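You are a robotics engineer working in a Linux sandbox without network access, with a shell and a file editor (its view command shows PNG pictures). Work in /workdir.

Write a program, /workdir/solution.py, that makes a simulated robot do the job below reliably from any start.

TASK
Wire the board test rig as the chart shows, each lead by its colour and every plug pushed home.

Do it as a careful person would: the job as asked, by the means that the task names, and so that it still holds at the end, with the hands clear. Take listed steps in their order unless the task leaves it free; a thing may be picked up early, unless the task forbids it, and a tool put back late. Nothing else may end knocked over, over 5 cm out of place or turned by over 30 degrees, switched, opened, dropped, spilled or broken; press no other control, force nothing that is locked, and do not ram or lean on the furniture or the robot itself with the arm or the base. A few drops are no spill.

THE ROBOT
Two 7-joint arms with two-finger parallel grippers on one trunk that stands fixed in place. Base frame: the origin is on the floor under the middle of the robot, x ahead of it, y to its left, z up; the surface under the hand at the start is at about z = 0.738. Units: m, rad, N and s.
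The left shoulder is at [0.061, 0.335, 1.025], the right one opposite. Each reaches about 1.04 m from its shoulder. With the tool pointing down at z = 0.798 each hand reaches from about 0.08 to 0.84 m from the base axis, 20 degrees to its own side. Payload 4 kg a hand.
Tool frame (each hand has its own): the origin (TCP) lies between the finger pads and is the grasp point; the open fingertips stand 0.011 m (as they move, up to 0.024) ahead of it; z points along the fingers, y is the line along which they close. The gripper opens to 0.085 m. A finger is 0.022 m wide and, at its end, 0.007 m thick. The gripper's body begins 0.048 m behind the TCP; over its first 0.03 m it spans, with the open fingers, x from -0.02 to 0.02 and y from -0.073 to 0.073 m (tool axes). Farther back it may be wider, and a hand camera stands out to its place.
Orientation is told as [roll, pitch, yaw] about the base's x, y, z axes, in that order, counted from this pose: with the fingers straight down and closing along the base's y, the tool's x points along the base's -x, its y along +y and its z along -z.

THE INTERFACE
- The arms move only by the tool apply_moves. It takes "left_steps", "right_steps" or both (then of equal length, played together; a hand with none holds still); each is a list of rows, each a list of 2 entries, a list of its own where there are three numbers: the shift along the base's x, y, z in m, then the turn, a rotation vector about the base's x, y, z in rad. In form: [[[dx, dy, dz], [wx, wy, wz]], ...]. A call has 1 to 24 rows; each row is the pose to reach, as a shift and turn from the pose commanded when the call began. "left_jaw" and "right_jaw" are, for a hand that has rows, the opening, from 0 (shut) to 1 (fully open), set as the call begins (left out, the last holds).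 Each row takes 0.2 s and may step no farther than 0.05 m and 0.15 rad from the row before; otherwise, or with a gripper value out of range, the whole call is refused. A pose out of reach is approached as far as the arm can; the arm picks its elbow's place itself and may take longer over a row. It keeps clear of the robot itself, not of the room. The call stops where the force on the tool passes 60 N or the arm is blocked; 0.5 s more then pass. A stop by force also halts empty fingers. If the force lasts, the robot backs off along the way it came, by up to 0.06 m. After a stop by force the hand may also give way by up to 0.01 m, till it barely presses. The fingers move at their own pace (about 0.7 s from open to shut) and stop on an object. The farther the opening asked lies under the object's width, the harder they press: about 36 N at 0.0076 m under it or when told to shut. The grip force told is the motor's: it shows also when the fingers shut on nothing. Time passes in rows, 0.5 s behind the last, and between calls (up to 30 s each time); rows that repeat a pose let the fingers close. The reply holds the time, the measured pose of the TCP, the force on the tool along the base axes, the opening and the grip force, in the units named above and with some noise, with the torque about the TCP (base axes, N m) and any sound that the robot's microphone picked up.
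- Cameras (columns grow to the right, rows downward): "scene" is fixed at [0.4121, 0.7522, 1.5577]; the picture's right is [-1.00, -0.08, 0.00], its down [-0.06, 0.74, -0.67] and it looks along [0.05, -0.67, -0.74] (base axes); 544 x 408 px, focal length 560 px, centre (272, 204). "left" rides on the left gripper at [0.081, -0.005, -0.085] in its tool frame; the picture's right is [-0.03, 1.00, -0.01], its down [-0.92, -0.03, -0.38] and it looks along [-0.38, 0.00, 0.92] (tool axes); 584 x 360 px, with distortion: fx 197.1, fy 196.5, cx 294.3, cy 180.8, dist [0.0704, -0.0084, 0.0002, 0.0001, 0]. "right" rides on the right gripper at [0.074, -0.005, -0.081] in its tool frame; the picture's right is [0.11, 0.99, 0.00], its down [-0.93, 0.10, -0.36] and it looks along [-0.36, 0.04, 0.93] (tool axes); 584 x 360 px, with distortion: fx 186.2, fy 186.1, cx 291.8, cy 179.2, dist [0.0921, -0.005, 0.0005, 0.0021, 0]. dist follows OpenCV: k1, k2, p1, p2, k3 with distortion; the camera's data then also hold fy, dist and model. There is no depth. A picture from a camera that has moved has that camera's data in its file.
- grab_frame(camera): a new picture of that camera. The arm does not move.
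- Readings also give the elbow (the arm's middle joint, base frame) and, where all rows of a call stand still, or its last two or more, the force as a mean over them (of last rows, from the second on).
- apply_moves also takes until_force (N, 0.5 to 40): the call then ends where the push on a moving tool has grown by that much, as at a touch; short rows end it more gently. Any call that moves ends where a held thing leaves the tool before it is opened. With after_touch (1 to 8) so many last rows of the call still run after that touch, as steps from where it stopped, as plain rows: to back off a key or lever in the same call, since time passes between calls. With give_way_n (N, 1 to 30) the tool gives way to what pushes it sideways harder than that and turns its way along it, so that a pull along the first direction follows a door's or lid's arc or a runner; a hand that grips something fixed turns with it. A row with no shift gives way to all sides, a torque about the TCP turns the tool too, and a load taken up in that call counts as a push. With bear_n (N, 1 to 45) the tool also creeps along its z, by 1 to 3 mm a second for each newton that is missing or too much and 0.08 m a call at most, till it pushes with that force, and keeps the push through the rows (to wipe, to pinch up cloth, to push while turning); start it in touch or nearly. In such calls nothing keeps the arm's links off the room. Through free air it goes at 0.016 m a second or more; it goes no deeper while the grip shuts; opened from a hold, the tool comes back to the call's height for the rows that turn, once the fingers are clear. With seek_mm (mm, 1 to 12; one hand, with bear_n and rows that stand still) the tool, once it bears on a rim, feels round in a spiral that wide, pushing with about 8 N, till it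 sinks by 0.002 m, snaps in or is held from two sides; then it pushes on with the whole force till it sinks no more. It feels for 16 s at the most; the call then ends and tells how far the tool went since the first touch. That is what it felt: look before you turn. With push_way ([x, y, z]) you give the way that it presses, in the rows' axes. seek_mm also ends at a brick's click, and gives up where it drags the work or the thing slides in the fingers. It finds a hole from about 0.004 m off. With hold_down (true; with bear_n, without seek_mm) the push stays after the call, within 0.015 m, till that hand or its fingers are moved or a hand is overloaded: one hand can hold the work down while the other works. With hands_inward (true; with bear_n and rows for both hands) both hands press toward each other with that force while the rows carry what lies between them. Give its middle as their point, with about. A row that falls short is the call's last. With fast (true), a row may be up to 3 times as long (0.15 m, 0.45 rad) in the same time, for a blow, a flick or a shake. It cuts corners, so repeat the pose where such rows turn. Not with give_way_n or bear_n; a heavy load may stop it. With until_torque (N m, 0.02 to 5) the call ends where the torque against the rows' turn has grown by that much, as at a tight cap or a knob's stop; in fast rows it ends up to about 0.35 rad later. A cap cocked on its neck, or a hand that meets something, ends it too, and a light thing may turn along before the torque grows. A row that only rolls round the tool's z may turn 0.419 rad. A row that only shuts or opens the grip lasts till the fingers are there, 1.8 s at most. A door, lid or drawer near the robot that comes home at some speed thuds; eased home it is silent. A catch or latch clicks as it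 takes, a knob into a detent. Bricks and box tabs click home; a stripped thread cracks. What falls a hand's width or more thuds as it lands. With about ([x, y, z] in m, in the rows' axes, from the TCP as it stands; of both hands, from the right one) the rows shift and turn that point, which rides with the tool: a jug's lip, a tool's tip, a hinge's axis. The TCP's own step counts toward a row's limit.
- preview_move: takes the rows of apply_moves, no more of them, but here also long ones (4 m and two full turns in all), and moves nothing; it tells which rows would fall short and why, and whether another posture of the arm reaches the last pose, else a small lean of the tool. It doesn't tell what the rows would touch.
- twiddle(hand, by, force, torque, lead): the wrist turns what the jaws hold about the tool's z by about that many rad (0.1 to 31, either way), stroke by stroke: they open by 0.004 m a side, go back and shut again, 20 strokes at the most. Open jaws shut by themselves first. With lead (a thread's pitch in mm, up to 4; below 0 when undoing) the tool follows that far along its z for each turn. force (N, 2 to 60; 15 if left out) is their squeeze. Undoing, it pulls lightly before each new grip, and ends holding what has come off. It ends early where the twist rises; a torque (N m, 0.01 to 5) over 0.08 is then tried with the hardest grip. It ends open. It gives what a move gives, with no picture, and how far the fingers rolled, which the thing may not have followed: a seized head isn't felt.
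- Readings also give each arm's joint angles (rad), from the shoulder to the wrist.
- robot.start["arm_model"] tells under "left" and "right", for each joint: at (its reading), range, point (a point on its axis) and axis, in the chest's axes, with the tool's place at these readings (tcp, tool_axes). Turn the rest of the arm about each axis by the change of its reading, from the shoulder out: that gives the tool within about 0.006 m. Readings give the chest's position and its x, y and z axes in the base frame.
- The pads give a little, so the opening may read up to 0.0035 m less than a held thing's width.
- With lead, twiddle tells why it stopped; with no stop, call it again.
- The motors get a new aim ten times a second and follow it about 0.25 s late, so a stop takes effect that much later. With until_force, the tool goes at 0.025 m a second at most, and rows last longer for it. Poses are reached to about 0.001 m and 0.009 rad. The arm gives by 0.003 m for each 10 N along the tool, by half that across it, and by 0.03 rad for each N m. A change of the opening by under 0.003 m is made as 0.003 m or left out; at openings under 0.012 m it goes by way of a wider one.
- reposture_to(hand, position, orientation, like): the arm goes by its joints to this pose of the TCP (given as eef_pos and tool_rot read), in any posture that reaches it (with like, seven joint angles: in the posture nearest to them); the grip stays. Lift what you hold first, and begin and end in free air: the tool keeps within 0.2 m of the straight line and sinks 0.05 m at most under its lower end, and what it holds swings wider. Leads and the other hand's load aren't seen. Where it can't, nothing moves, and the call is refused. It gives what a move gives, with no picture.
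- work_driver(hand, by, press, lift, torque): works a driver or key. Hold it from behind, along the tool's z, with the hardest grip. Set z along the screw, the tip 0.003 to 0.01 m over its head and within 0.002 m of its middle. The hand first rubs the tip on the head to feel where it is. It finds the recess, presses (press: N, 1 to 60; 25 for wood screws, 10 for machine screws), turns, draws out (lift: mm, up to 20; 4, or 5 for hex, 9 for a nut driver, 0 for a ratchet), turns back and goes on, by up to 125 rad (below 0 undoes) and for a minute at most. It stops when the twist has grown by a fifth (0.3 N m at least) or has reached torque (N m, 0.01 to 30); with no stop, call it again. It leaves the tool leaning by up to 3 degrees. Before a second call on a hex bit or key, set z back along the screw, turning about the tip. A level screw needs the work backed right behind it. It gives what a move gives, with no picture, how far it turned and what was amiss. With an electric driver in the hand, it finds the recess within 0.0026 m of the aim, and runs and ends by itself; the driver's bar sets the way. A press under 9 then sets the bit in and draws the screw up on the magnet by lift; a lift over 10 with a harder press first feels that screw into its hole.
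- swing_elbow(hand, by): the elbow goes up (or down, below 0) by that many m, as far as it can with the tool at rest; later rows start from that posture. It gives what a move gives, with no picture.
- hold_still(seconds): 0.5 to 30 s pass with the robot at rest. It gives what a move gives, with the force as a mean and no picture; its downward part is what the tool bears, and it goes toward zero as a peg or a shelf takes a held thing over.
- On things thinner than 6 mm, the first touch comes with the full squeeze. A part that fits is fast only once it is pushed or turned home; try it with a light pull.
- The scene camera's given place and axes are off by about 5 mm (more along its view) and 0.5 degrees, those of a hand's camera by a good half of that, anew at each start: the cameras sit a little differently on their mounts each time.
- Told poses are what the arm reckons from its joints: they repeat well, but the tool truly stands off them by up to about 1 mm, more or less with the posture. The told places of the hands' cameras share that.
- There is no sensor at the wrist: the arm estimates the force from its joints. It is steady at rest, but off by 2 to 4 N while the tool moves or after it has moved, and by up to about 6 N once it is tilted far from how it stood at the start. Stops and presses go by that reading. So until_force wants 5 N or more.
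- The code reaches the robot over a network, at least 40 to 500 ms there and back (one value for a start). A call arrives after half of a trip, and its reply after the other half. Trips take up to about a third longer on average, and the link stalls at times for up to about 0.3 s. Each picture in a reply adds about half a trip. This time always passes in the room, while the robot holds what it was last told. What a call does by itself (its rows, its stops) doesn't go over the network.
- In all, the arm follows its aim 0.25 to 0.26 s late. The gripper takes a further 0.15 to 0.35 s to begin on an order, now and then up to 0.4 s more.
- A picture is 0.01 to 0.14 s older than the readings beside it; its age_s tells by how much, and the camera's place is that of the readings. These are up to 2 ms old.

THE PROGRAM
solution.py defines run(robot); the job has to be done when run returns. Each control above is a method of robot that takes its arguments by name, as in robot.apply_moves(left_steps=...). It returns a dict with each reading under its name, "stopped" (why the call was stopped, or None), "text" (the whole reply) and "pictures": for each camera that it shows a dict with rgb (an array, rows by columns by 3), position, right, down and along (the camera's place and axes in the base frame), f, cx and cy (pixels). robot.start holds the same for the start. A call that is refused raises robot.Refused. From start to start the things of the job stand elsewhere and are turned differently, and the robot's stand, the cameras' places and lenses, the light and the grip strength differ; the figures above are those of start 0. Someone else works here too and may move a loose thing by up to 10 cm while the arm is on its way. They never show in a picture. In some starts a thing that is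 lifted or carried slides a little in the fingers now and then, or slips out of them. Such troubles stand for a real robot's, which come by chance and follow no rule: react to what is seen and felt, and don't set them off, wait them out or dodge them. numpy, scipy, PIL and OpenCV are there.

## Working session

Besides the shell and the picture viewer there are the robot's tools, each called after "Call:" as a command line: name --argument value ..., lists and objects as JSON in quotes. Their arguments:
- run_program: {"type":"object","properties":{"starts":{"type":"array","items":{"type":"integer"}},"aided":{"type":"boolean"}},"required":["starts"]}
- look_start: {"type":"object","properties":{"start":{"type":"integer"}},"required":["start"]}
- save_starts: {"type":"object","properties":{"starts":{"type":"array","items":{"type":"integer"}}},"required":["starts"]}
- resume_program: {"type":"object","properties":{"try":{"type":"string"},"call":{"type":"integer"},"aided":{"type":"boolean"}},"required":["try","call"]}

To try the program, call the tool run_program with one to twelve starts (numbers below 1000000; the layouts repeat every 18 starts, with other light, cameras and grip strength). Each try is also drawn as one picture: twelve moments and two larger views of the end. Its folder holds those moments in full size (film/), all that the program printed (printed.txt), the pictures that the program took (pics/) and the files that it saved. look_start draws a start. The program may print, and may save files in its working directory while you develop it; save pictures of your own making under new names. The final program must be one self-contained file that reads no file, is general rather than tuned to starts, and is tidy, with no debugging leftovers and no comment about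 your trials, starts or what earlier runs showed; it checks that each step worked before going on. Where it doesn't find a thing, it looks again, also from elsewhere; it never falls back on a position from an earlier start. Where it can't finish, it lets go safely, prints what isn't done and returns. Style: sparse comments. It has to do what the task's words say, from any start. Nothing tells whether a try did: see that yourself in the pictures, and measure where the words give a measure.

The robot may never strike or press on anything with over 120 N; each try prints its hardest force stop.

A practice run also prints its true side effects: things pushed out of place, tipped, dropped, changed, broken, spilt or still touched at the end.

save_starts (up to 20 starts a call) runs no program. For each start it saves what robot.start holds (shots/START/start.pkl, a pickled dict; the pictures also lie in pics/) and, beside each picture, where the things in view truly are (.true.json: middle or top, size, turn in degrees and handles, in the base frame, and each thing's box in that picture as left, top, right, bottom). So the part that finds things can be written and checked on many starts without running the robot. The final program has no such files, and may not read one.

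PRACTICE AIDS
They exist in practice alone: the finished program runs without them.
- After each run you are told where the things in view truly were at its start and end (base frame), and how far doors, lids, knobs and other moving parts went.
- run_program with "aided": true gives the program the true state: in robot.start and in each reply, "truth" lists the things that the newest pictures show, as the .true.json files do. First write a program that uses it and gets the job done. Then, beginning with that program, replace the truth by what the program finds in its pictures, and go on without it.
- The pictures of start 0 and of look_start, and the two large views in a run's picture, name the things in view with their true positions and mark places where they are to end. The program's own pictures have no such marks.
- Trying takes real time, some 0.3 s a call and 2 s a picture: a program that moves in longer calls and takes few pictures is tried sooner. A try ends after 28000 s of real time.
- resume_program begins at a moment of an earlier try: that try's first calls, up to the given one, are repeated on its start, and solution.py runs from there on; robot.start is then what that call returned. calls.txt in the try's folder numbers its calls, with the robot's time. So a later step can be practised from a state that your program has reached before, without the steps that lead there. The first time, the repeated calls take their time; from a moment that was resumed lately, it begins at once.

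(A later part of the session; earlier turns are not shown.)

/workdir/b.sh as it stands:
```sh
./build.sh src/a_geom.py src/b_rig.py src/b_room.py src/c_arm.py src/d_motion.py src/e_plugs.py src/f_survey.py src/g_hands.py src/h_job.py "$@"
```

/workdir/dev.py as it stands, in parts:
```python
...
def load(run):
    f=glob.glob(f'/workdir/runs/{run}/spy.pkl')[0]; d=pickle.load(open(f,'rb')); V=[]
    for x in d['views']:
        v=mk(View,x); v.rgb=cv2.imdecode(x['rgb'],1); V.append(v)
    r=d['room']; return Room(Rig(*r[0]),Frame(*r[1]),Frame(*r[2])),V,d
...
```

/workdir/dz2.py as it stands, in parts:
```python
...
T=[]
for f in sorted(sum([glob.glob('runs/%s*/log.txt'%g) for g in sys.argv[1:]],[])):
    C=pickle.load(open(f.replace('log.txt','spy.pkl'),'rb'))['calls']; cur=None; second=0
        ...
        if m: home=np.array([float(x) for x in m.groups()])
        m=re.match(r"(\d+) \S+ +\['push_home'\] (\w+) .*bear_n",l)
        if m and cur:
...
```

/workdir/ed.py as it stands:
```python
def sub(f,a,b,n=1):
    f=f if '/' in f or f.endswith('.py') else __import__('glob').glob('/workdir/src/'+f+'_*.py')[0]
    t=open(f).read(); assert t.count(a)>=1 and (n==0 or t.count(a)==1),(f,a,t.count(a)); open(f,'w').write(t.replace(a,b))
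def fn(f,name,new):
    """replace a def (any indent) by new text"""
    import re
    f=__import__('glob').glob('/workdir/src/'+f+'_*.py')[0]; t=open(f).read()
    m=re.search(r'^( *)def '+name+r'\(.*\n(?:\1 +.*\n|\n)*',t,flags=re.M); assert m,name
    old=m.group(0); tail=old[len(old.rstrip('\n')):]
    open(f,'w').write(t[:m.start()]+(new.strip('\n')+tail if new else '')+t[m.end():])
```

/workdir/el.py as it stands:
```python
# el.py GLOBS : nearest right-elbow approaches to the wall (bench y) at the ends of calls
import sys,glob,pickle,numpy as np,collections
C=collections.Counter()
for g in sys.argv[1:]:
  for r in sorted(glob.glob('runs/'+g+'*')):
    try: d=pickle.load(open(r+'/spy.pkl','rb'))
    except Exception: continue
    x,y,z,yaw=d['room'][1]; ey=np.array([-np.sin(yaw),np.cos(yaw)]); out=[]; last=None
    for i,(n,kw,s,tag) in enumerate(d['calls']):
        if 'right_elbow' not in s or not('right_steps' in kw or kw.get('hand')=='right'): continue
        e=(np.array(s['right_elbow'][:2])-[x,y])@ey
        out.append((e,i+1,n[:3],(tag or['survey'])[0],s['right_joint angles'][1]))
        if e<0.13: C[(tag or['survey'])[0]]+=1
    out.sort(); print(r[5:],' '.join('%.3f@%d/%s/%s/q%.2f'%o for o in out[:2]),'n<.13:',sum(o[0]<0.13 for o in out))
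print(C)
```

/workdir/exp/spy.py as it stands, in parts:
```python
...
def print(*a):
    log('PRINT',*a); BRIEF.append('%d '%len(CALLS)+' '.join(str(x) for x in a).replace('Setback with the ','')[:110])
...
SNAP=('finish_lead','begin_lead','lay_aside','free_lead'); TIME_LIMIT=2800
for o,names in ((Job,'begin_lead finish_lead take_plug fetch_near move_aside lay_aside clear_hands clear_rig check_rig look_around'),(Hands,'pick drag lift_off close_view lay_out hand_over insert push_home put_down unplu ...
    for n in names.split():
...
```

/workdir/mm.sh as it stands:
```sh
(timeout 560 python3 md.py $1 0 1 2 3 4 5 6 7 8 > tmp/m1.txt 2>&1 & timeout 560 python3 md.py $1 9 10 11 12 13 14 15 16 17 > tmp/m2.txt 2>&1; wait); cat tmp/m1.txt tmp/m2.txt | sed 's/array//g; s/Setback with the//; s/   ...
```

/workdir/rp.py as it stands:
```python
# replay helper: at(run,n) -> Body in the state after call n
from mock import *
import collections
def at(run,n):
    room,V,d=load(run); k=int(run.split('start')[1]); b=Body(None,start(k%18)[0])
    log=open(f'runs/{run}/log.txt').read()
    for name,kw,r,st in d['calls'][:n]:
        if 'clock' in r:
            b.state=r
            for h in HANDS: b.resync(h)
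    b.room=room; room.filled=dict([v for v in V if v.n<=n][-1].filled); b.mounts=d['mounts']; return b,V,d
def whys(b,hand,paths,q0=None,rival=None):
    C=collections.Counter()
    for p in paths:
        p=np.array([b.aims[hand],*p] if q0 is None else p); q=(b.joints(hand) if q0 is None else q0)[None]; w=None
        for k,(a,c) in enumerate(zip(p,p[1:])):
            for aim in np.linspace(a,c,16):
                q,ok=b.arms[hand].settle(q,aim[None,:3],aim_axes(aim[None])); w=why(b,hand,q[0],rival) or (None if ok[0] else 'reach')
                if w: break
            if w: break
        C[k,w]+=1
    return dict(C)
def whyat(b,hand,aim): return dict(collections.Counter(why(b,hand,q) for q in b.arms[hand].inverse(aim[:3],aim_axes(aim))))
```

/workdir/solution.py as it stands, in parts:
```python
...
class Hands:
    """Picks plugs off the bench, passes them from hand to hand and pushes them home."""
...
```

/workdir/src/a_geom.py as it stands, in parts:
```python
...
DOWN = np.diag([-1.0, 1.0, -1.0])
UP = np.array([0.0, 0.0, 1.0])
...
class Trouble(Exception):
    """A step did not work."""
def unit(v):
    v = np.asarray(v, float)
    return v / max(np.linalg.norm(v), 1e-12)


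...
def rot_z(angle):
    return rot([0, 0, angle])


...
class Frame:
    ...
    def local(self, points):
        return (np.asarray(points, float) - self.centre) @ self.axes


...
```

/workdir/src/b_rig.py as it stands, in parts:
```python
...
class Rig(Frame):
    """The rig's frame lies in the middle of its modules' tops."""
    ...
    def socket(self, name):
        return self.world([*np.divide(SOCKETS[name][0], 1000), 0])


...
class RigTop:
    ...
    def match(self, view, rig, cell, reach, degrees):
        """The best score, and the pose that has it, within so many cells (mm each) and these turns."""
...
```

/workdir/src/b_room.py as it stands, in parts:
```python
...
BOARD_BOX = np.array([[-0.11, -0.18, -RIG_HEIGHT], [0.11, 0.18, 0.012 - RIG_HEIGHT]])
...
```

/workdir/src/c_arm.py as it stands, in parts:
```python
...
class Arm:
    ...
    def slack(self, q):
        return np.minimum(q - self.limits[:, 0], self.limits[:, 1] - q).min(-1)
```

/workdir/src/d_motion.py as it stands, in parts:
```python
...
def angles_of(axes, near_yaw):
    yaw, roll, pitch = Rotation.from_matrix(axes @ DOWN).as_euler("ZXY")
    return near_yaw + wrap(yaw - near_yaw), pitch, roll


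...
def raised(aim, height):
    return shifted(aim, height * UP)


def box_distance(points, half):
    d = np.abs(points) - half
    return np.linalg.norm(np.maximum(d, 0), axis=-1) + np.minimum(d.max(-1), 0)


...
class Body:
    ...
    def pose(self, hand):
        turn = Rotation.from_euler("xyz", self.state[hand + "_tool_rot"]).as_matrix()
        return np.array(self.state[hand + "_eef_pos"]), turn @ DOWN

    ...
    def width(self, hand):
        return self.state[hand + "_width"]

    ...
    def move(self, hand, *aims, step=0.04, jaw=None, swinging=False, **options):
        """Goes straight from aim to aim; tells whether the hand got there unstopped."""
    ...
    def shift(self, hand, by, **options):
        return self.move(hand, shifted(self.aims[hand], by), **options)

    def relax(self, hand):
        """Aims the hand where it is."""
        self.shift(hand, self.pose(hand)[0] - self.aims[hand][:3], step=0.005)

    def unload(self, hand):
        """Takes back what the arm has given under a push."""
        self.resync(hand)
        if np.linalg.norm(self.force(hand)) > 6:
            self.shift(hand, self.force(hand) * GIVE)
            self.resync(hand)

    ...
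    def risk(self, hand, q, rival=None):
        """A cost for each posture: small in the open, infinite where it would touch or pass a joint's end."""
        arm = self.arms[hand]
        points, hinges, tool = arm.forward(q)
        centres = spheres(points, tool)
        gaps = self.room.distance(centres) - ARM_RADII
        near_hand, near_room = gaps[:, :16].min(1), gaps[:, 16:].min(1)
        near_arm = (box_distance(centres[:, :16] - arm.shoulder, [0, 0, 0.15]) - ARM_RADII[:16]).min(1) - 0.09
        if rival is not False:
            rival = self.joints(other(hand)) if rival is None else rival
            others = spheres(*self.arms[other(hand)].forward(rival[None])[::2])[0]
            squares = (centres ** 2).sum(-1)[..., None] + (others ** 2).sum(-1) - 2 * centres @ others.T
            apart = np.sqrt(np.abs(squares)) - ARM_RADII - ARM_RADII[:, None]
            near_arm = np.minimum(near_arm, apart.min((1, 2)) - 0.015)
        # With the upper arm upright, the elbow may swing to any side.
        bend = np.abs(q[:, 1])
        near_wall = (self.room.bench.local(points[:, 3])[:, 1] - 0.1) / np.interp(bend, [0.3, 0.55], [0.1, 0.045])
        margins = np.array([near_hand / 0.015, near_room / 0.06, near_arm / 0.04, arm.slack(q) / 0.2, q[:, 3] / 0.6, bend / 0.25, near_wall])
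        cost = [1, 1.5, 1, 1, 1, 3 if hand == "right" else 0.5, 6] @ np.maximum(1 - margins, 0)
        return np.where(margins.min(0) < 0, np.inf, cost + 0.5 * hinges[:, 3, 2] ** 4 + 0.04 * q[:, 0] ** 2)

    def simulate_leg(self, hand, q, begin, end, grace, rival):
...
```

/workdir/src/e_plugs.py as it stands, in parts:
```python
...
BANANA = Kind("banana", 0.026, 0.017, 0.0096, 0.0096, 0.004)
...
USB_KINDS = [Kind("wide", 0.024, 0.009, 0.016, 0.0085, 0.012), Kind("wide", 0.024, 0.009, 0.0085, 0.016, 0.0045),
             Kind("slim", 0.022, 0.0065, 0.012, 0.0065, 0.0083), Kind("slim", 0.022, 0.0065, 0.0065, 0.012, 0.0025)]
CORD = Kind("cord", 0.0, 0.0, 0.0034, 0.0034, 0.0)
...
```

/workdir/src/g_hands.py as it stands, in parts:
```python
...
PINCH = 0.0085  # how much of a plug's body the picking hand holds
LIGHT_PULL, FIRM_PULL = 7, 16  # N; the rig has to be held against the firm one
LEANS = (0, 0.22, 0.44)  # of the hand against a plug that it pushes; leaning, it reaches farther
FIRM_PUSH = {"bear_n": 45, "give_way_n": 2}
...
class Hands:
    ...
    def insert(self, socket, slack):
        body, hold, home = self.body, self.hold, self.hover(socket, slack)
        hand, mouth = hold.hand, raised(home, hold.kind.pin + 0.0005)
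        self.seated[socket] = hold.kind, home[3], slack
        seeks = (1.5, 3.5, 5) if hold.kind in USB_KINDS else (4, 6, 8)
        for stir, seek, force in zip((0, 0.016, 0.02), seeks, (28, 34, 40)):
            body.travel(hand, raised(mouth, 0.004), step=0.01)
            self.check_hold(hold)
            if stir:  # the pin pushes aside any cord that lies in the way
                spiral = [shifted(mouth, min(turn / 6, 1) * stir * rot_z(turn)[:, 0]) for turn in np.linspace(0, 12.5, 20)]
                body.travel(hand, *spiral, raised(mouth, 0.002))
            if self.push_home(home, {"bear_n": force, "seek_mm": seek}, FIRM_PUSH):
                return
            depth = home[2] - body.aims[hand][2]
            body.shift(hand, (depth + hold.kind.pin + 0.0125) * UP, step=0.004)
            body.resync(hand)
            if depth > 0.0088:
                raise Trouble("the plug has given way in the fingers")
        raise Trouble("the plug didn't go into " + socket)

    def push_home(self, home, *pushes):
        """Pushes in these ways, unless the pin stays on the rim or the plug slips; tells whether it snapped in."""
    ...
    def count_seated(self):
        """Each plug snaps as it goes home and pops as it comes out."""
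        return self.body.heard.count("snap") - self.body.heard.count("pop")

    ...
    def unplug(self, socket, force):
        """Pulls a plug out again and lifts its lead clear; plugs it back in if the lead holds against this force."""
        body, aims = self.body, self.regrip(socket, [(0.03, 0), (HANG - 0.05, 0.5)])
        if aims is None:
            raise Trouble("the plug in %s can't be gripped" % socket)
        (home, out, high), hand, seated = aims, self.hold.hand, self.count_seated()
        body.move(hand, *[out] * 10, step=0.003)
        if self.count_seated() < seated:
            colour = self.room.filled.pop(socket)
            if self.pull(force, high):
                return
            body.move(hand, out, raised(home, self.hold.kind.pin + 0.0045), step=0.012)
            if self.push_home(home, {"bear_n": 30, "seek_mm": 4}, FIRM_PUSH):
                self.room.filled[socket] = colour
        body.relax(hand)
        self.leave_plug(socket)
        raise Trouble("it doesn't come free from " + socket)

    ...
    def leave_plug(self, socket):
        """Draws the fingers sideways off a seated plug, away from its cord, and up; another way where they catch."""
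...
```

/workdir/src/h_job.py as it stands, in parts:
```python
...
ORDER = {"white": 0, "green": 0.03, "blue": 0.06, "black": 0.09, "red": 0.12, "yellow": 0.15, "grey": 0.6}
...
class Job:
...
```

```bash
cd /workdir && cat > tmp/e.py <<'E'
from ed import *
sub('d','''        margins = np.array([near_hand / 0.015, near_room / 0.06, near_arm / 0.04, arm.slack(q) / 0.2, q[:, 3] / 0.6, bend / 0.25, near_wall])
        cost = [1, 1.5, 1, 1, 1, 3 if hand == "right" else 0.5, 6] @ np.maximum(1 - margins, 0)
''','''        margins = np.array([near_hand / 0.015, near_room / 0.06, near_arm / 0.04, arm.slack(q) / 0.2, q[:, 3] / 0.6,
                            bend / 0.25, near_wall, 1.7 * near_wall])
        cost = [1, 1.5, 1, 1, 1, 3 if hand == "right" else 0.5, 5, 10] @ np.maximum(1 - margins, 0)
''')
sub('g','''        hand, mouth = hold.hand, raised(home, hold.kind.pin + 0.0005)
''','''        hand, mouth, seated = hold.hand, raised(home, hold.kind.pin + 0.0005), self.count_seated()
''')
sub('g','''            if self.push_home(home, {"bear_n": force, "seek_mm": seek}, FIRM_PUSH):
                return
            depth = home[2] - body.aims[hand][2]
            body.shift(hand, (depth + hold.kind.pin + 0.0125) * UP, step=0.004)
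''','''            if self.push_home(home, {"bear_n": force, "seek_mm": seek}, FIRM_PUSH, wary=hold.kind == BANANA and not stir):
                return
            depth = home[2] - body.aims[hand][2]
            out = raised(body.aims[hand], depth + hold.kind.pin + 0.0125)
            if self.count_seated() > seated and not self.pull_out(out):
                return
            body.move(hand, out, step=0.004)
''')
fn('g','push_home','''    def push_home(self, home, *pushes, wary=False):
        """Pushes in these ways and tells whether the plug snapped home; if wary, gives up where a cord may be under it."""
        body, hand, seated = self.body, self.hold.hand, self.count_seated()
        for options in pushes:
            body.move(hand, *[body.aims[hand]] * 7, push_way=[0, 0, -1], **options)
            sunk = -body.state.get("the %s tool went since the first touch" % hand, [0, 0, 0])[2]
            short = body.pose(hand)[0][2] - home[2]
            on_rim = sunk < 0.0005 and short > self.hold.kind.pin - 0.001
            on_cord = "seek_mm" in options and abs(short) < CORD.width + 0.0016 and (short > 0.0013 or sunk < SLEEVE - 0.0013)
            slipped = "left the tool" in str(body.state["stopped"]) or body.width(hand) < self.hold.kind.width / 2
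            body.unload(hand)
            if wary and on_cord:
                return False
            if self.count_seated() > seated or on_rim or slipped:
                break
        return self.count_seated() > seated

    def pull_out(self, out):
        """Pulls a seated plug up to this aim, rocking it if it holds; tells whether it came."""
        hand, seated, twist = self.hold.hand, self.count_seated(), 0.1 * (self.hold.kind not in USB_KINDS)
        rocking = [out + [*0.002 * rot_z(turn)[:, 0], twist * np.sin(turn), 0, 0] for turn in range(20)]
        for aims in ([out] * 10, [*rocking, out]):
            self.body.move(hand, *aims, step=0.003)
            if self.count_seated() < seated:
                return True
        self.body.relax(hand)
        return False
''')
sub('g','''        (home, out, high), hand, seated = aims, self.hold.hand, self.count_seated()
        body.move(hand, *[out] * 10, step=0.003)
        if self.count_seated() < seated:
''','''        (home, out, high), hand = aims, self.hold.hand
        if self.pull_out(out):
''')
sub('g','''        body.relax(hand)
        self.leave_plug(socket)
        raise Trouble("it doesn't''','''        self.leave_plug(socket)
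        raise Trouble("it doesn't''')
sub('g','''LIGHT_PULL, FIRM_PULL =''','''SLEEVE = 0.006  # a socket resists a banana plug over this last part of its way
LIGHT_PULL, FIRM_PULL =''')
E
export PYTHONPATH=$PYTHONPATH:.:src; python3 tmp/e.py; sed -i "s/put_down unplug regrip/put_down unplug pull_out regrip/" exp/spy.py; cat > exp/wary.py <<'E'
# every banana plug is pulled out again and re-seated after stirring
TIME_LIMIT=480; SLEEVE=0.05
_ol=Job.open_leads
Job.open_leads=lambda s:[c for c in _ol(s) if c in('black','red','blue','green')]
ORDER.update(black=-0.3,red=-0.2)
E
sed -n '/def insert/,/def count_seated/p' src/g_hands.py | head -28; bash mm.sh 3
```

```text
    def insert(self, socket, slack):
        body, hold, home = self.body, self.hold, self.hover(socket, slack)
        hand, mouth, seated = hold.hand, raised(home, hold.kind.pin + 0.0005), self.count_seated()
        self.seated[socket] = hold.kind, home[3], slack
        seeks = (1.5, 3.5, 5) if hold.kind in USB_KINDS else (4, 6, 8)
        for stir, seek, force in zip((0, 0.016, 0.02), seeks, (28, 34, 40)):
            body.travel(hand, raised(mouth, 0.004), step=0.01)
            self.check_hold(hold)
            if stir:  # the pin pushes aside any cord that lies in the way
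                spiral = [shifted(mouth, min(turn / 6, 1) * stir * rot_z(turn)[:, 0]) for turn in np.linspace(0, 12.5, 20)]
                body.travel(hand, *spiral, raised(mouth, 0.002))
            if self.push_home(home, {"bear_n": force, "seek_mm": seek}, FIRM_PUSH, wary=hold.kind == BANANA and not stir):
                return
            depth = home[2] - body.aims[hand][2]
            out = raised(body.aims[hand], depth + hold.kind.pin + 0.0125)
            if self.count_seated() > seated and not self.pull_out(out):
                return
            body.move(hand, out, step=0.004)
            body.resync(hand)
            if depth > 0.0088:
                raise Trouble("the plug has given way in the fingers")
        raise Trouble("the plug didn't go into " + socket)

    def push_home(self, home, *pushes, wary=False):
        """Pushes in these ways and tells whether the plug snapped home; if wary, gives up where a cord may be under it."""
        body, hand, seated = self.body, self.hold.hand, self.count_seated()
        for options in pushes:
            body.move(hand, *[body.aims[hand]] * 7, push_way=[0, 0, -1], **options)
0 954s r3 p3 e201/222; nopick green [ 0.57 -0.22 0.74] 15 {'room19': 20, None: 35} [((1, 'room12'), 96)] [0.56 0.33 0.97 4.59 0.09 0. ]
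 nopick green [ 0.57 -0.22 0.74] 15 {'room19': 20, None: 35} [((1, 'room12'), 96)] [0.56 0.33 0.97 4.59 0.09 0. ]
Traceback (most recent call last):
 File "/workdir/md.py", line 38, in <module>
 for k in sys.argv[2:]: trial(int(k),int(sys.argv[1]))
 ~~~~~^^^^^^^^^^^^^^^^^^^^^^^^^
 File "/workdir/mock.py", line 76, in trial
 w=f_survey.survey(body); ts=m.t; J.append(Job(body,w)); J[0].work(); [J[0].look_around(i) for i in range(4)]
 ~~~~~~~~~^^
 File "/workdir/src/h_job.py", line 305, in work
 if not self.attempt(self.finish_lead if self.anchor(self.colour) else self.begin_lead):
 ~~~~~~~~~~~~^^^^^^^^^^^^^^^^^^^^^^^^^^^^^^^^^^^^^^^^^^^^^^^^^^^^^^^^^^^^^^^^^^^
 File "/workdir/mock.py", line 66, in att
 try: step()
 ~~~~^^
 File "/workdir/src/h_job.py", line 200, in begin_lead
 if not self.fetch(self.open_leads()):
 ~~~~~~~~~~^^^^^^^^^^^^^^^^^^^
 File "/workdir/src/h_job.py", line 179, in fetch
 if traces and self.fetch_near(max(traces, key=lambda trace: trace.score).centre, colour):
 ~~~~~~~~~~~~~~~^^^^^^^^^^^^^^^^^^^^^^^^^^^^^^^^^^^^^^^^^^^^^^^^^^^^^^^^^^^
 File "/workdir/src/h_job.py", line 164, in fetch_near
 place = self.move_aside(ground, colour) if moves_left else None
 ~~~~~~~~~~~~~~~^^^^^^^^^^^^^^^^
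```

```bash
cd /workdir && tail -4 tmp/m1.txt | cut -c1-200; cat tmp/m2.txt | tail -2 | cut -c1-400; cat > tmp/e.py <<'E'
from ed import *
fn('g','push_home','''    def push_home(self, home, *pushes, wary=False):
        """Pushes in these ways and tells whether the plug snapped home; if wary, gives up where a cord may be under it."""
        body, hand, seated = self.body, self.hold.hand, self.count_seated()
        for options in pushes:
            body.move(hand, *[body.aims[hand]] * 7, push_way=[0, 0, -1], **options)
            sunk = -body.state.get("the %s tool went since the first touch" % hand, [0, 0, 0])[2]
            short, snapped = body.pose(hand)[0][2] - home[2], self.count_seated() > seated
            on_rim = sunk < 0.0005 and short > self.hold.kind.pin - 0.001
            on_cord = 0 < short < 1.4 * CORD.width and not (snapped and np.abs(sunk - BEARINGS).min() < 0.0015)
            slipped = "left the tool" in str(body.state["stopped"]) or body.width(hand) < self.hold.kind.width / 2
            body.unload(hand)
            if wary and on_cord and "seek_mm" in options:
                return False
            if self.count_seated() > seated or on_rim or slipped:
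                break
        return self.count_seated() > seated
''')
sub('g','''SLEEVE = 0.006  # a socket resists a banana plug over this last part of its way
''','''BEARINGS = np.array([0.0173, 0.0114, 0.0061])  # how far from home a banana plug meets its socket's top, throat and spring
''')
E
export PYTHONPATH=$PYTHONPATH:.:src; python3 tmp/e.py; cat > exp/wary.py <<'E'
# every banana plug is pulled out again and re-seated after stirring
TIME_LIMIT=500
_ol=Job.open_leads
Job.open_leads=lambda s:[c for c in _ol(s) if c in('black','red','blue','green')]
ORDER.update(black=-0.3,red=-0.2)
_ph=Hands.push_home
Hands.push_home=lambda s,home,*p,wary=False:_ph(s,home,p[0]) and False if wary else _ph(s,home,*p)
E
bash b.sh exp/spy.py exp/wary.py && python3 -c "import solution"
```

```text
  File "/workdir/src/e_plugs.py", line 239, in find_cords
    grid = plane_grid(np.array([*ground.view.pos[:2], ground.table + CORD.height / 2]), 0.25, 0.25, 0.001)
                                 ^^^^^^^^^^^^^^^
AttributeError: 'V' object has no attribute 'pos'
9 1048s r30 p5 e147/189;    nopick black [ 0.57 -0.13  0.74] 16 {'room19': 18, None: 35} [((1, 'room5'), 96)] [0.51 0.36 0.97 4.83 0.09 0.  ]
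10 1007s r22 p8 e171/175; 11 1039s r20 p6 e161/182; 12 1002s r14 p7 e145/183; 13 992s r9 p4 e174/174; 14 987s r13 p3 e145/161; 15 1001s r18 p9 e163/224; 16 995s r14 p7 e149/252; 17 1036s r26 p6 e157/162; 
```

Call:
run_program --starts '[340,345,336,331]'

```text
start 340: the program ran to its end; ended at 504 s after 179 calls; force stops 0; side effects: rig black lead b is still touched; rig black lead is still touched; picture: runs/060_start340/film.png
truly, at the start (base frame, m): grey test lead middle [0.62, 0.265, 0.749]; grey barrel plug middle [0.596, 0.37, 0.751], turned 5.0 degrees; grey barrel plug middle [0.635, 0.37, 0.751], turned -178.0 degrees; red test lead middle [0.374, 0.283, 0.749]; red banana plug middle [0.337, 0.386, 0.751], turned 11.0 degrees; red banana plug middle [0.377, 0.394, 0.751], turned -169.0 degrees; yellow test lead middle [0.461, 0.17, 0.748]; yellow banana plug middle [0.393, 0.257, 0.751], turned 25.0 degrees; yellow banana plug middle [0.429, 0.276, 0.751], turned -147.0 degrees; black test lead middle [0.548, -0.229, 0.749]; black banana plug middle [0.645, -0.177, 0.751], turned -76.0 degrees; black banana plug middle [0.654, -0.216, 0.751], turned 105.0 degrees; blue test lead middle [0.673, -0.344, 0.75]; blue banana plug middle [0.77, -0.285, 0.751], turned 140.0 degrees; blue banana plug middle [0.74, -0.281, 0.751], turned 133.0 degrees; green test lead middle [0.495, -0.375, 0.749]
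truly, at the end (base frame, m): grey test lead middle [0.62, 0.265, 0.749]; grey barrel plug middle [0.595, 0.37, 0.751], turned 1.0 degrees; red test lead middle [0.613, 0.013, 0.821]; red banana plug middle [0.666, -0.02, 0.801], turned -31.0 degrees; yellow test lead middle [0.461, 0.17, 0.748]; yellow banana plug middle [0.392, 0.256, 0.751], turned 30.0 degrees; yellow banana plug middle [0.429, 0.276, 0.751], turned 22.0 degrees; black test lead middle [0.586, 0.004, 0.82]; black banana plug middle [0.555, 0.045, 0.801], turned 160.0 degrees; black banana plug middle [0.645, 0.033, 0.801], turned 3.0 degrees; blue test lead middle [0.673, -0.344, 0.75]; blue banana plug middle [0.77, -0.285, 0.751], turned 140.0 degrees; blue banana plug middle [0.74, -0.281, 0.751], turned 133.0 degrees; green test lead middle [0.495, -0.375, 0.749]; green banana plug middle [0.571, -0.305, 0.751], turned 136.0 degrees; green banana plug middle [0.592, -0.328, 0.751], turned 147.0 degrees
SystemError: time 
1 setbacks, 504 s sim, 1168 s real

start 345: the program ran to its end; ended at 503 s after 193 calls; force stops 0; side effects: rig blue lead b is still touched; rig blue lead is still touched; picture: runs/060_start345/film.png
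truly, at the start (base frame, m): grey test lead middle [0.666, 0.28, 0.749]; grey barrel plug middle [0.682, 0.365, 0.751], turned -170.0 degrees; grey barrel plug middle [0.707, 0.378, 0.751], turned 160.0 degrees; red test lead middle [0.494, 0.283, 0.75]; red banana plug middle [0.494, 0.405, 0.751], turned -157.0 degrees; red banana plug middle [0.496, 0.365, 0.751], turned -10.0 degrees; yellow test lead middle [0.53, 0.329, 0.749]; yellow banana plug middle [0.569, 0.433, 0.751], turned -37.0 degrees; yellow banana plug middle [0.601, 0.409, 0.751], turned 144.0 degrees; black test lead middle [0.441, -0.227, 0.749]; black banana plug middle [0.55, -0.236, 0.751], turned -105.0 degrees; black banana plug middle [0.539, -0.274, 0.751], turned 75.0 degrees; blue test lead middle [0.312, -0.2, 0.747]; blue banana plug middle [0.428, -0.233, 0.751], turned 59.0 degrees; blue banana plug middle [0.372, -0.28, 0.751], turned 75.0 degrees; green test lead middle [0.414, -0.4, 0.751]
truly, at the end (base frame, m): grey test lead middle [0.666, 0.28, 0.749]; grey barrel plug middle [0.682, 0.365, 0.751], turned -170.0 degrees; grey barrel plug middle [0.707, 0.378, 0.751], turned 160.0 degrees; red test lead middle [0.676, -0.011, 0.831]; red banana plug middle [0.66, -0.087, 0.801], turned -53.0 degrees; red banana plug middle [0.67, 0.014, 0.801], turned -3.0 degrees; yellow test lead middle [0.526, 0.331, 0.749]; yellow banana plug middle [0.569, 0.433, 0.751], turned -36.0 degrees; yellow banana plug middle [0.597, 0.411, 0.751], turned 141.0 degrees; black test lead middle [0.6, -0.036, 0.833]; black banana plug middle [0.666, -0.03, 0.801], turned -141.0 degrees; black banana plug middle [0.591, 0.022, 0.801], turned 96.0 degrees; blue test lead middle [0.596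, 0.026, 1.091]; blue banana plug middle [0.602, 0.031, 0.9], turned -32.0 degrees; blue banana plug middle [0.627, 0.024, 1.201], turned 84.0 degrees; green test lead middle [0.414, -0.4, 0.751]
SystemError: time 
1 setbacks, 502 s sim, 1299 s real

start 336: the program ran to its end; ended at 504 s after 192 calls; force stops 0; side effects: rig blue lead a is still touched; rig blue lead is still touched; picture: runs/060_start336/film.png
truly, at the start (base frame, m): grey test lead middle [0.578, 0.288, 0.744]; grey barrel plug middle [0.556, 0.357, 0.744], turned 18.0 degrees; grey barrel plug middle [0.504, 0.382, 0.744], turned 41.0 degrees; red test lead middle [0.324, 0.252, 0.742]; red banana plug middle [0.353, 0.371, 0.744], turned -11.0 degrees; red banana plug middle [0.366, 0.332, 0.744], turned 165.0 degrees; yellow test lead middle [0.438, 0.325, 0.742]; yellow banana plug middle [0.416, 0.449, 0.744], turned 27.0 degrees; yellow banana plug middle [0.445, 0.4, 0.744], turned -158.0 degrees; black test lead middle [0.365, -0.26, 0.742]; black banana plug middle [0.476, -0.276, 0.744], turned -102.0 degrees; black banana plug middle [0.459, -0.298, 0.744], turned 82.0 degrees; blue test lead middle [0.244, -0.374, 0.744]; blue banana plug middle [0.363, -0.367, 0.744], turned 116.0 degrees; blue banana plug middle [0.308, -0.373, 0.744], turned 139.0 degrees; green test lead middle [0.366, -0.494, 0.742]
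truly, at the end (base frame, m): grey test lead middle [0.578, 0.288, 0.744]; grey barrel plug middle [0.556, 0.357, 0.744], turned 18.0 degrees; grey barrel plug middle [0.504, 0.382, 0.744], turned 41.0 degrees; red test lead middle [0.539, -0.062, 0.798]; red banana plug middle [0.48, -0.108, 0.794], turned 30.0 degrees; red banana plug middle [0.51, -0.012, 0.794], turned -92.0 degrees; yellow test lead middle [0.438, 0.325, 0.742]; yellow banana plug middle [0.416, 0.449, 0.744], turned 27.0 degrees; yellow banana plug middle [0.445, 0.4, 0.744], turned -158.0 degrees; black test lead middle [0.473, -0.031, 0.821]; black banana plug middle [0.497, -0.054, 0.794], turned 30.0 degrees; black banana plug middle [0.434, 0.012, 0.794], turned 131.0 degrees; blue test lead middle [0.406, -0.169, 0.799]; blue banana plug middle [0.351, -0.11, 0.84], turned 109.0 degrees; blue banana plug middle [0.477, -0.316, 0.745], turned 7.0 degrees; green test lead middle [0.366, -0.494, 0.742]
SystemError: time 
1 setbacks, 504 s sim, 1254 s real

start 331: the program ran to its end; ended at 503 s after 190 calls; force stops 0; side effects: rig blue lead a is still touched; rig blue lead is still touched; picture: runs/060_start331/film.png
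truly, at the start (base frame, m): grey test lead middle [0.55, 0.32, 0.752]; grey barrel plug middle [0.548, 0.427, 0.755], turned -11.0 degrees; grey barrel plug middle [0.588, 0.42, 0.755], turned 172.0 degrees; red test lead middle [0.334, 0.319, 0.754]; red banana plug middle [0.283, 0.408, 0.755], turned 28.0 degrees; red banana plug middle [0.301, 0.413, 0.755], turned -52.0 degrees; yellow test lead middle [0.366, 0.359, 0.753]; yellow banana plug middle [0.344, 0.467, 0.755], turned 3.0 degrees; yellow banana plug middle [0.384, 0.468, 0.755], turned -178.0 degrees; black test lead middle [0.414, -0.172, 0.753]; black banana plug middle [0.517, -0.153, 0.755], turned -87.0 degrees; black banana plug middle [0.521, -0.193, 0.755], turned 96.0 degrees; blue test lead middle [0.306, -0.274, 0.751]; blue banana plug middle [0.406, -0.166, 0.755], turned 143.0 degrees; blue banana plug middle [0.393, -0.317, 0.755], turned 105.0 degrees; green test lead middle [0.459, -0.255, 0.753]
truly, at the end (base frame, m): grey test lead middle [0.55, 0.32, 0.752]; grey barrel plug middle [0.548, 0.427, 0.755], turned -11.0 degrees; grey barrel plug middle [0.588, 0.42, 0.755], turned 172.0 degrees; red test lead middle [0.334, 0.319, 0.754]; red banana plug middle [0.283, 0.408, 0.755], turned 28.0 degrees; red banana plug middle [0.301, 0.413, 0.755], turned -52.0 degrees; yellow test lead middle [0.366, 0.359, 0.753]; yellow banana plug middle [0.344, 0.467, 0.755], turned 3.0 degrees; yellow banana plug middle [0.384, 0.468, 0.755], turned -178.0 degrees; black test lead middle [0.467, 0.128, 0.841]; black banana plug middle [0.417, 0.154, 0.805], turned -143.0 degrees; black banana plug middle [0.483, 0.091, 0.805], turned 163.0 degrees; blue test lead middle [0.508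, 0.16, 1.096]; blue banana plug middle [0.534, 0.151, 1.204], turned 85.0 degrees; blue banana plug middle [0.507, 0.15, 0.905], turned -5.0 degrees; green test lead middle [0.34, 0.115, 0.82]
SystemError: time 
1 setbacks, 503 s sim, 1142 s real
```

```bash
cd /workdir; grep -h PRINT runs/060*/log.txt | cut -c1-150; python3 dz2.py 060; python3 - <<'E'
import pickle
for c in pickle.load(open('/workdir/tmp/ins.pkl','rb')): print(c['run'],c['n'],c['s'],' '.join('%s z%.1f w%.1f xy%.1f%s;'%(t['k'],t['z'],t['went'][2],(t['went'][0]**2+t['went'][1]**2)**.5,'!'*t['snap']) for t in c['t']))
E
grep -h "\['pull_out'\]\|\['insert'\]" runs/060*/log.txt | sed 's/  */ /g' | cut -c1-110 | grep -v "pop$" | head -12; grep -c "pop" runs/060*/log.txt; python3 el.py 060
```

```text
060/331 59 REGULATOR - S z1.8 w-5.8 xy0.2!; S z-10.1 w-16.6 xy0.4!;
060/331 90 BAT - S z0.6 w-10.2 xy0.6!; S z-3.6 w-14.8 xy0.9!;
060/331 124 VOLTMETER - S z-1.4 w-10.9 xy0.0!; S z-9.8 w-15.3 xy0.2!;
060/331 157 TEST - S z-0.9 w-11.3 xy0.4!; S z-8.1 w-18.7 xy0.1!;
060/336 55 AMMETER IN S z0.7 w-5.6 xy0.2!; S z-1.2 w-7.6 xy0.2!;
060/336 86 REGULATOR + S z0.7 w-11.5 xy0.6!; S z-8.7 w-20.5 xy0.3!;
060/336 123 REGULATOR - S z0.2 w-6.1 xy0.0!; S z-4.3 w-10.8 xy0.5!;
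060/336 155 BAT - S z2.0 w-8.3 xy0.4; S z-4.2 w-14.1 xy0.8!;
060/336 191 VOLTMETER + 
060/340 53 AMMETER IN S z-2.0 w-16.4 xy0.8!; S z-10.6 w-19.6 xy0.3!;
060/340 105 REGULATOR + S z-0.7 w-5.6 xy0.1!; S z-2.1 w-6.9 xy0.3!;
060/340 142 BAT - S z-0.9 w-11.9 xy0.3!; S z-10.0 w-26.0 xy2.2!;
060/340 175 REGULATOR - S z0.4 w-12.2 xy0.2!;
060/345 50 BAT - S z-1.1 w-12.0 xy0.2!; S z-10.7 w-21.5 xy0.6!;
060/345 95 REGULATOR - S z0.4 w-12.0 xy0.2!; S z-6.3 w-18.1 xy0.6!;
060/345 129 AMMETER IN S z-0.5 w-11.8 xy0.2!; S z-10.5 w-21.2 xy0.9!;
060/345 159 REGULATOR + S z-0.5 w-6.0 xy0.9!; S z-1.9 w-7.3 xy0.7!;
runs/060_start331/log.txt:5
runs/060_start336/log.txt:4
runs/060_start340/log.txt:4
runs/060_start345/log.txt:5
060_start331 0.188@122/app/hand_over/q0.23 0.188@140/app/fetch_near/q0.23 n<.13: 0
060_start336 0.145@121/rep/hand_over/q0.71 0.155@120/rep/hand_over/q0.70 n<.13: 0
060_start340 0.150@174/app/hand_over/q1.23 0.178@104/app/hand_over/q1.11 n<.13: 0
060_start345 0.114@92/app/hand_over/q1.01 0.114@93/app/hand_over/q1.01 n<.13: 2
Counter({'hand_over': 2})
```

```bash
cd /workdir && cat > tmp/t4.py <<'E'
from rp import *
np.set_printoptions(precision=2,suppress=True,linewidth=200)
for run,a,b_ in (('060_start345',84,96),('059_start322',103,112)):
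    room,V,d=load(run)
    for i,(n,kw,s,tag) in enumerate(d['calls'],1):
        if a<=i<=b_ and 'clock' in s and ('right_steps' in kw or kw.get('hand')=='right'): print(i,n[:3],*tag,len(kw.get('right_steps',[])),'elbow',room.bench.local(np.array(s['right_elbow'])).round(3).tolist(),np.array(s['right_eef_pos']),np.array(s['right_joint angles']),s['right_wrist_force'])
E
PYTHONPATH=$PYTHONPATH:.:src python3 tmp/t4.py
```

```text
84 app pick 1 elbow [-0.093, 0.424, 0.589] [ 0.39 -0.05  0.77] [ 1.    0.73  0.44  1.89 -0.5   0.63 -2.33] [-1.2, -0.2, 1.9]
85 app pick 11 elbow [-0.076, 0.287, 0.659] [ 0.47 -0.03  0.97] [ 0.62  0.43  0.29  1.64 -0.58  1.02 -1.63] [-1.5, -2.2, -0.5]
86 app hand_over 9 elbow [0.161, 0.173, 0.491] [0.64 0.05 0.99] [-0.14  1.04 -0.53  1.43 -1.34  0.97 -0.15] [-2.2, -5.0, 1.1]
91 app hand_over 1 elbow [0.161, 0.172, 0.492] [0.64 0.05 0.99] [-0.14  1.04 -0.53  1.43 -1.34  0.97 -0.16] [-3.6, -3.9, 2.6]
92 app hand_over 5 elbow [0.15, 0.114, 0.505] [ 0.64 -0.05  0.99] [-0.31  1.01 -0.48  1.47 -1.24  1.12 -0.18] [-3.8, -2.9, 1.6]
93 app hand_over 1 elbow [0.15, 0.114, 0.504] [ 0.64 -0.05  0.99] [-0.31  1.01 -0.48  1.47 -1.24  1.12 -0.18] [-3.9, -2.9, 1.7]
94 rep hand_over 0 elbow [0.007, 0.245, 0.634] [ 0.51 -0.1   0.97] [ 0.21  0.56  0.23  1.63 -0.89  1.24 -0.79] [-1.5, -1.3, 0.2]
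95 rep hand_over 0 elbow [-0.055, 0.224, 0.667] [ 0.5  -0.4   1.02] [ 0.25  0.38  0.59  1.54 -0.22  1.29 -1.19] [0.7, 1.3, -1.6]
103 app pick 9 elbow [-0.107, 0.395, 0.602] [ 0.61 -0.18  0.98] [ 0.48  0.68  0.44  1.14 -0.28  1.37 -1.64] [0.3, -0.5, -2.6]
104 app hand_over 11 elbow [-0.059, 0.17, 0.51] [0.6  0.02 0.99] [-0.24  0.99 -0.55  1.6  -1.36  0.99 -0.05] [-0.8, 1.5, -0.5]
109 app hand_over 1 elbow [-0.06, 0.17, 0.512] [0.6  0.02 0.99] [-0.24  0.99 -0.55  1.6  -1.36  0.99 -0.05] [1.2, 0.6, -2.4]
110 app hand_over 5 elbow [-0.096, 0.127, 0.523] [ 0.6  -0.08  0.99] [-0.41  0.96 -0.49  1.61 -1.23  1.15 -0.1 ] [0.1, 2.9, -1.2]
111 app hand_over 13 elbow [-0.123, 0.301, 0.618] [ 0.62 -0.32  1.02] [ 0.12  0.63  0.21  1.07 -0.12  1.45 -1.51] [0.9, 1.6, -1.3]
```

```bash
cd /workdir && cat > tmp/t5.py <<'E'
from dev import *
import re
R=[]
for f in sorted(sum([glob.glob('runs/%s*/log.txt'%g) for g in sys.argv[1:]],[])):
    D=pickle.load(open(f.replace('log.txt','spy.pkl'),'rb')); rigs=[(v['n'],v['rig']) for v in D['views'] if v['rig']]; del D
    L=open(f).read().split('\n'); cur=None; un=0
    for l in L:
        if 'begin_lead' in l: un=0
        if re.match(r'\d+ \S+ +unplug',l):
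            un=1
            if cur: cur['out']='UNPLUG' if cur.get('place') is not None else 'forced'; cur=None
        if re.match(r'\d+ \S+ +lay_out',l): n=int(l.split()[0]); cur=dict(run=f[5:8]+'/'+f.split('start')[1][:-8],n=n,un=un,drags=0,rig=Rig(*[r for k,r in rigs if k<=n][-1]),out='?'); R.append(cur)
        if not cur: continue
        m=re.match(r'\d+ \S+ +insert (.*?) \[',l)
        if m: cur['s']=m[1]
        m=re.search(r"\['push_home'\] (\w+)",l)
        if m: cur['h']=m[1]
        m=re.match(r'\d+ \S+ +fetch_near \[(.*?)\]',l)
        if m and 'place' not in cur: cur['place']=np.array(m[1].split(),float)
        m=re.match(r'\d+ \S+ +close_view \w+ (\S+) \[(.*?)\]',l)
        if m and 'plug' not in cur and 'place' in cur: cur['plug']=np.array(m[2].split(),float); cur['kind']=m[1]
        if re.match(r'\d+ \S+ +drag ',l): cur['drags']+=1
        if re.match(r'\d+ \S+ +pick ',l): cur['out']='pick'; cur=None
R=[c for c in R if 'place' in c and 's' in c]
for un in (0,1):
    A=[c for c in R if c['un']==un]; print('after unplug' if un else 'normal',len(A),'drags',sum(c['drags']>0 for c in A),'unplugged',sum(c['out']=='UNPLUG' for c in A))
    e=np.array([[(c['plug']-c['place'])[:2]@unit((c['place']-c['rig'].socket(c['s']))[:2])] for c in A if 'plug' in c and 'cord' not in c['kind']]); print('  outward error pct',np.percentile(e,[2,10,50,90,98]).round(3))
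fb=lambda c,p:box_distance(c['rig'].local(p)[:2],BOARD_BOX[1,:2])
print('place from board pct',np.percentile([fb(c,c['place']) for c in R],[2,10,25,50,90]).round(3))
for c in R:
    if c['out']!='pick' or c['drags']: print(c['run'],c['n'],'un' if c['un'] else '  ',c['s'],c.get('h','')[:1],c['rig'].local(c['place'])[:2].round(2),'%.3f'%fb(c,c['place']),*([c['kind'],c['rig'].local(c['plug'])[:2].round(2),'%.3f'%fb(c,c['plug'])] if 'plug' in c else []),c['drags'],c['out'])
E
PYTHONPATH=$PYTHONPATH:.:src timeout 500 python3 tmp/t5.py 046 047 055 059
```

```text
normal 222 drags 11 unplugged 2
  outward error pct [-0.101 -0.038 -0.     0.024  0.039]
after unplug 53 drags 10 unplugged 6
  outward error pct [-0.127 -0.089 -0.028  0.016  0.054]
place from board pct [0.099 0.12  0.133 0.154 0.197]
046/105 50    VOLTMETER + l [-0.15 -0.34] 0.165 blue/banana10 [-0.14 -0.37] 0.195 1 pick
046/112 52    VOLTMETER - l [-0.14 -0.37] 0.187 green/cord3 [-0.15 -0.26] 0.093 3 pick
046/92 50    VOLTMETER + l [-0.02 -0.38] 0.198 blue/cord3 [-0.04 -0.3 ] 0.121 1 pick
047/118 51    FLASHER USB l [0.03 0.32] 0.139 white/cord3 [0.   0.29] 0.108 2 UNPLUG
047/120 215    REGULATOR - l [ 0.02 -0.31] 0.132 black/banana10 [ 0.07 -0.31] 0.134 1 pick
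047/121 50    VOLTMETER - l [ 0.06 -0.33] 0.154 green/banana10 [ 0.06 -0.31] 0.131 1 pick
047/132 272    VOLTMETER - l [ 0.02 -0.36] 0.179 green/cord3 [-0.01 -0.29] 0.108 1 pick
047/133 58    FLASHER USB l [-0.08  0.32] 0.143 white/slim6 [-0.03  0.22] 0.042 1 pick
055/141 126    FLASHER USB l [-0.21 -0.07] 0.102 0 UNPLUG
055/141 360    AMMETER IN r [-0.01 -0.36] 0.184 red/banana10 [ 0.01 -0.37] 0.190 1 pick
055/146 48    VOLTMETER + l [-0.02 -0.38] 0.198 blue/cord3 [-0.03 -0.3 ] 0.120 2 pick
055/150 266    VOLTMETER - l [ 0.02 -0.36] 0.179 green/banana10 [ 0.02 -0.34] 0.163 1 pick
059/315 419 un TEST + r [-0.2   0.19] 0.092 blue/banana10 [-0.13  0.15] 0.023 0 UNPLUG
059/315 457 un TEST + r [-0.21  0.16] 0.103 blue/banana10 [-0.14  0.09] 0.031 0 UNPLUG
059/315 491 un TEST + r [-0.21  0.15] 0.096 blue/banana10 [-0.12  0.1 ] 0.011 1 UNPLUG
059/315 541 un TEST + r [ 0.05 -0.26] 0.081 blue/banana10 [-0.   -0.18] -0.000 1 pick
059/319 79 un JIG USB l [-0.02  0.33] 0.152 white/cord3 [0.01 0.28] 0.104 2 pick
059/320 75 un VOLTMETER + r [ 0.07 -0.37] 0.186 blue/banana10 [ 0.08 -0.28] 0.099 0 UNPLUG
059/320 114 un VOLTMETER + r [-0.05 -0.32] 0.138 blue/cord3 [-0.03 -0.21] 0.026 2 pick
059/320 401 un AMMETER OUT r [ 0.06 -0.35] 0.166 yellow/banana10 [ 0.11 -0.36] 0.179 1 pick
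059/322 162 un VOLTMETER + r [-0.2  -0.36] 0.204 blue/cord3 [-0.06 -0.25] 0.074 0 UNPLUG
059/322 200 un VOLTMETER + r [-0.17 -0.31] 0.141 blue/banana10 [-0.09 -0.21] 0.032 0 UNPLUG
059/322 236 un VOLTMETER + r [-0.11 -0.36] 0.177 blue/cord3 [-0.05 -0.26] 0.076 1 pick
059/325 70 un FLASHER USB l [0.02 0.39] 0.210 white/slim6 [0.02 0.21] 0.027 3 pick
059/325 545 un DC OUT l [0.17 0.36] 0.185 grey/barrel10 [0.18 0.32] 0.159 1 pick
059/330 79 un FLASHER USB l [-0.19  0.37] 0.208 white/cord3 [-0.05  0.29] 0.106 2 pick
059/330 468 un VOLTMETER - r [ 0.   -0.28] 0.102 green/cord3 [-0.02 -0.21] 0.026 1 pick
```

```bash
cd /workdir && cat >> tmp/t5.py <<'E'
print('----'); last=None; out=[]
for c in R:
    if not c['un'] or 'plug' not in c: continue
    if c['run']!=last:
        last=c['run']; p='runs/'+last.replace('/','_start'); C=pickle.load(open(p+'/spy.pkl','rb'))['calls']; L=open(p+'/log.txt').read().split('\n')
    sl=[np.array(m[2].split(),float) for m in (re.match(r'(\d+) \S+ +insert .*? \[(.*)\]',l) for l in L) if m and int(m[1])<c['n']][-1]
    h=c['h']; ang=lambda n:angles_of(Rotation.from_euler('xyz',C[n-1][2][h+'_tool_rot']).as_matrix()@DOWN,0)
    y0=ang(c['n'])[0]; k=c['n']+1
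    while C[k][3]==['lay_out']: k+=1
    y1,p1,_=ang(k); e=(c['plug']-c['place'])@rot_z(y1)
    out.append((unit(sl*[1,1,0])@rot_z(y0)[:,0],e[0]*100,e[1]*100,p1))
print(' '.join('(%.1f: %.0f %.0f p%.1f)'%o for o in sorted(out)))
E
sed -i '1a from d_motion import *' tmp/t5.py; PYTHONPATH=$PYTHONPATH:.:src timeout 500 python3 tmp/t5.py 059 | sed -n '/----/,$p'
```

```text
Traceback (most recent call last):
  File "/workdir/tmp/t5.py", line 28, in <module>
    e=np.array([[(c['plug']-c['place'])[:2]@unit((c['place']-c['rig'].socket(c['s']))[:2])] for c in A if 'plug' in c and 'cord' not in c['kind']]); print('  outward error pct',np.percentile(e,[2,10,50,90,98]).round(3))
                                                                                                                                                                                 ~~~~~~~~~~~~~^^^^^^^^^^^^^^^^^^^
IndexError: index -1 is out of bounds for axis 0 with size 0
```

```bash
cd /workdir && PYTHONPATH=$PYTHONPATH:.:src timeout 500 python3 tmp/t5.py 055_start141 059 | sed -n '/----/,$p'
```

```text
----
(-1.0: 2 1 p0.9) (-0.9: 3 2 p1.2) (-0.9: 8 6 p0.9) (-0.6: 4 4 p0.5) (-0.4: -8 15 p0.5) (-0.2: 2 -4 p0.9) (-0.2: -2 -1 p0.8) (-0.1: -1 2 p0.4) (0.0: 7 -4 p0.5) (0.1: -1 5 p0.8) (0.1: 1 1 p0.9) (0.2: -0 -3 p0.9) (0.2: -2 4 p0.9) (0.2: 4 3 p0.9) (0.2: 7 17 p0.4) (0.3: -3 2 p0.8) (0.3: -7 -1 p0.5) (0.3: -2 -10 p0.5) (0.3: -6 -1 p0.9) (0.4: 1 -4 p0.5) (0.4: -4 2 p0.5) (0.4: 2 3 p0.9) (0.5: -6 1 p0.5) (0.5: 2 10 p0.8) (0.6: -4 -3 p0.7) (0.6: -1 1 p0.9) (0.6: -1 10 p0.9) (0.6: 8 -4 p1.2) (0.6: -6 -2 p0.4) (0.7: -8 4 p-0.0) (0.7: -0 8 p0.9) (0.7: -0 -4 p0.5) (0.8: 2 -7 p0.8) (0.8: -7 -0 p0.4) (0.8: 1 -6 p1.2) (0.8: -2 -6 p0.4) (0.8: 1 6 p0.5) (0.9: -4 -9 p0.8) (0.9: -7 -5 p0.5) (0.9: -3 4 p-0.0) (1.0: -5 -3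 p0.5) (1.0: -4 -6 p0.5) (1.0: -15 -8 p0.4) (1.0: -11 4 p0.0) (1.0: -12 2 p0.5) (1.0: -4 3 p0.5) (1.0: -13 -3 p0.8) (1.0: -4 -2 p0.9) (1.0: -4 -3 p0.5) (1.0: -5 -6 p0.4) (1.0: -6 2 p0.4) (1.0: -9 -8 p0.5)
```

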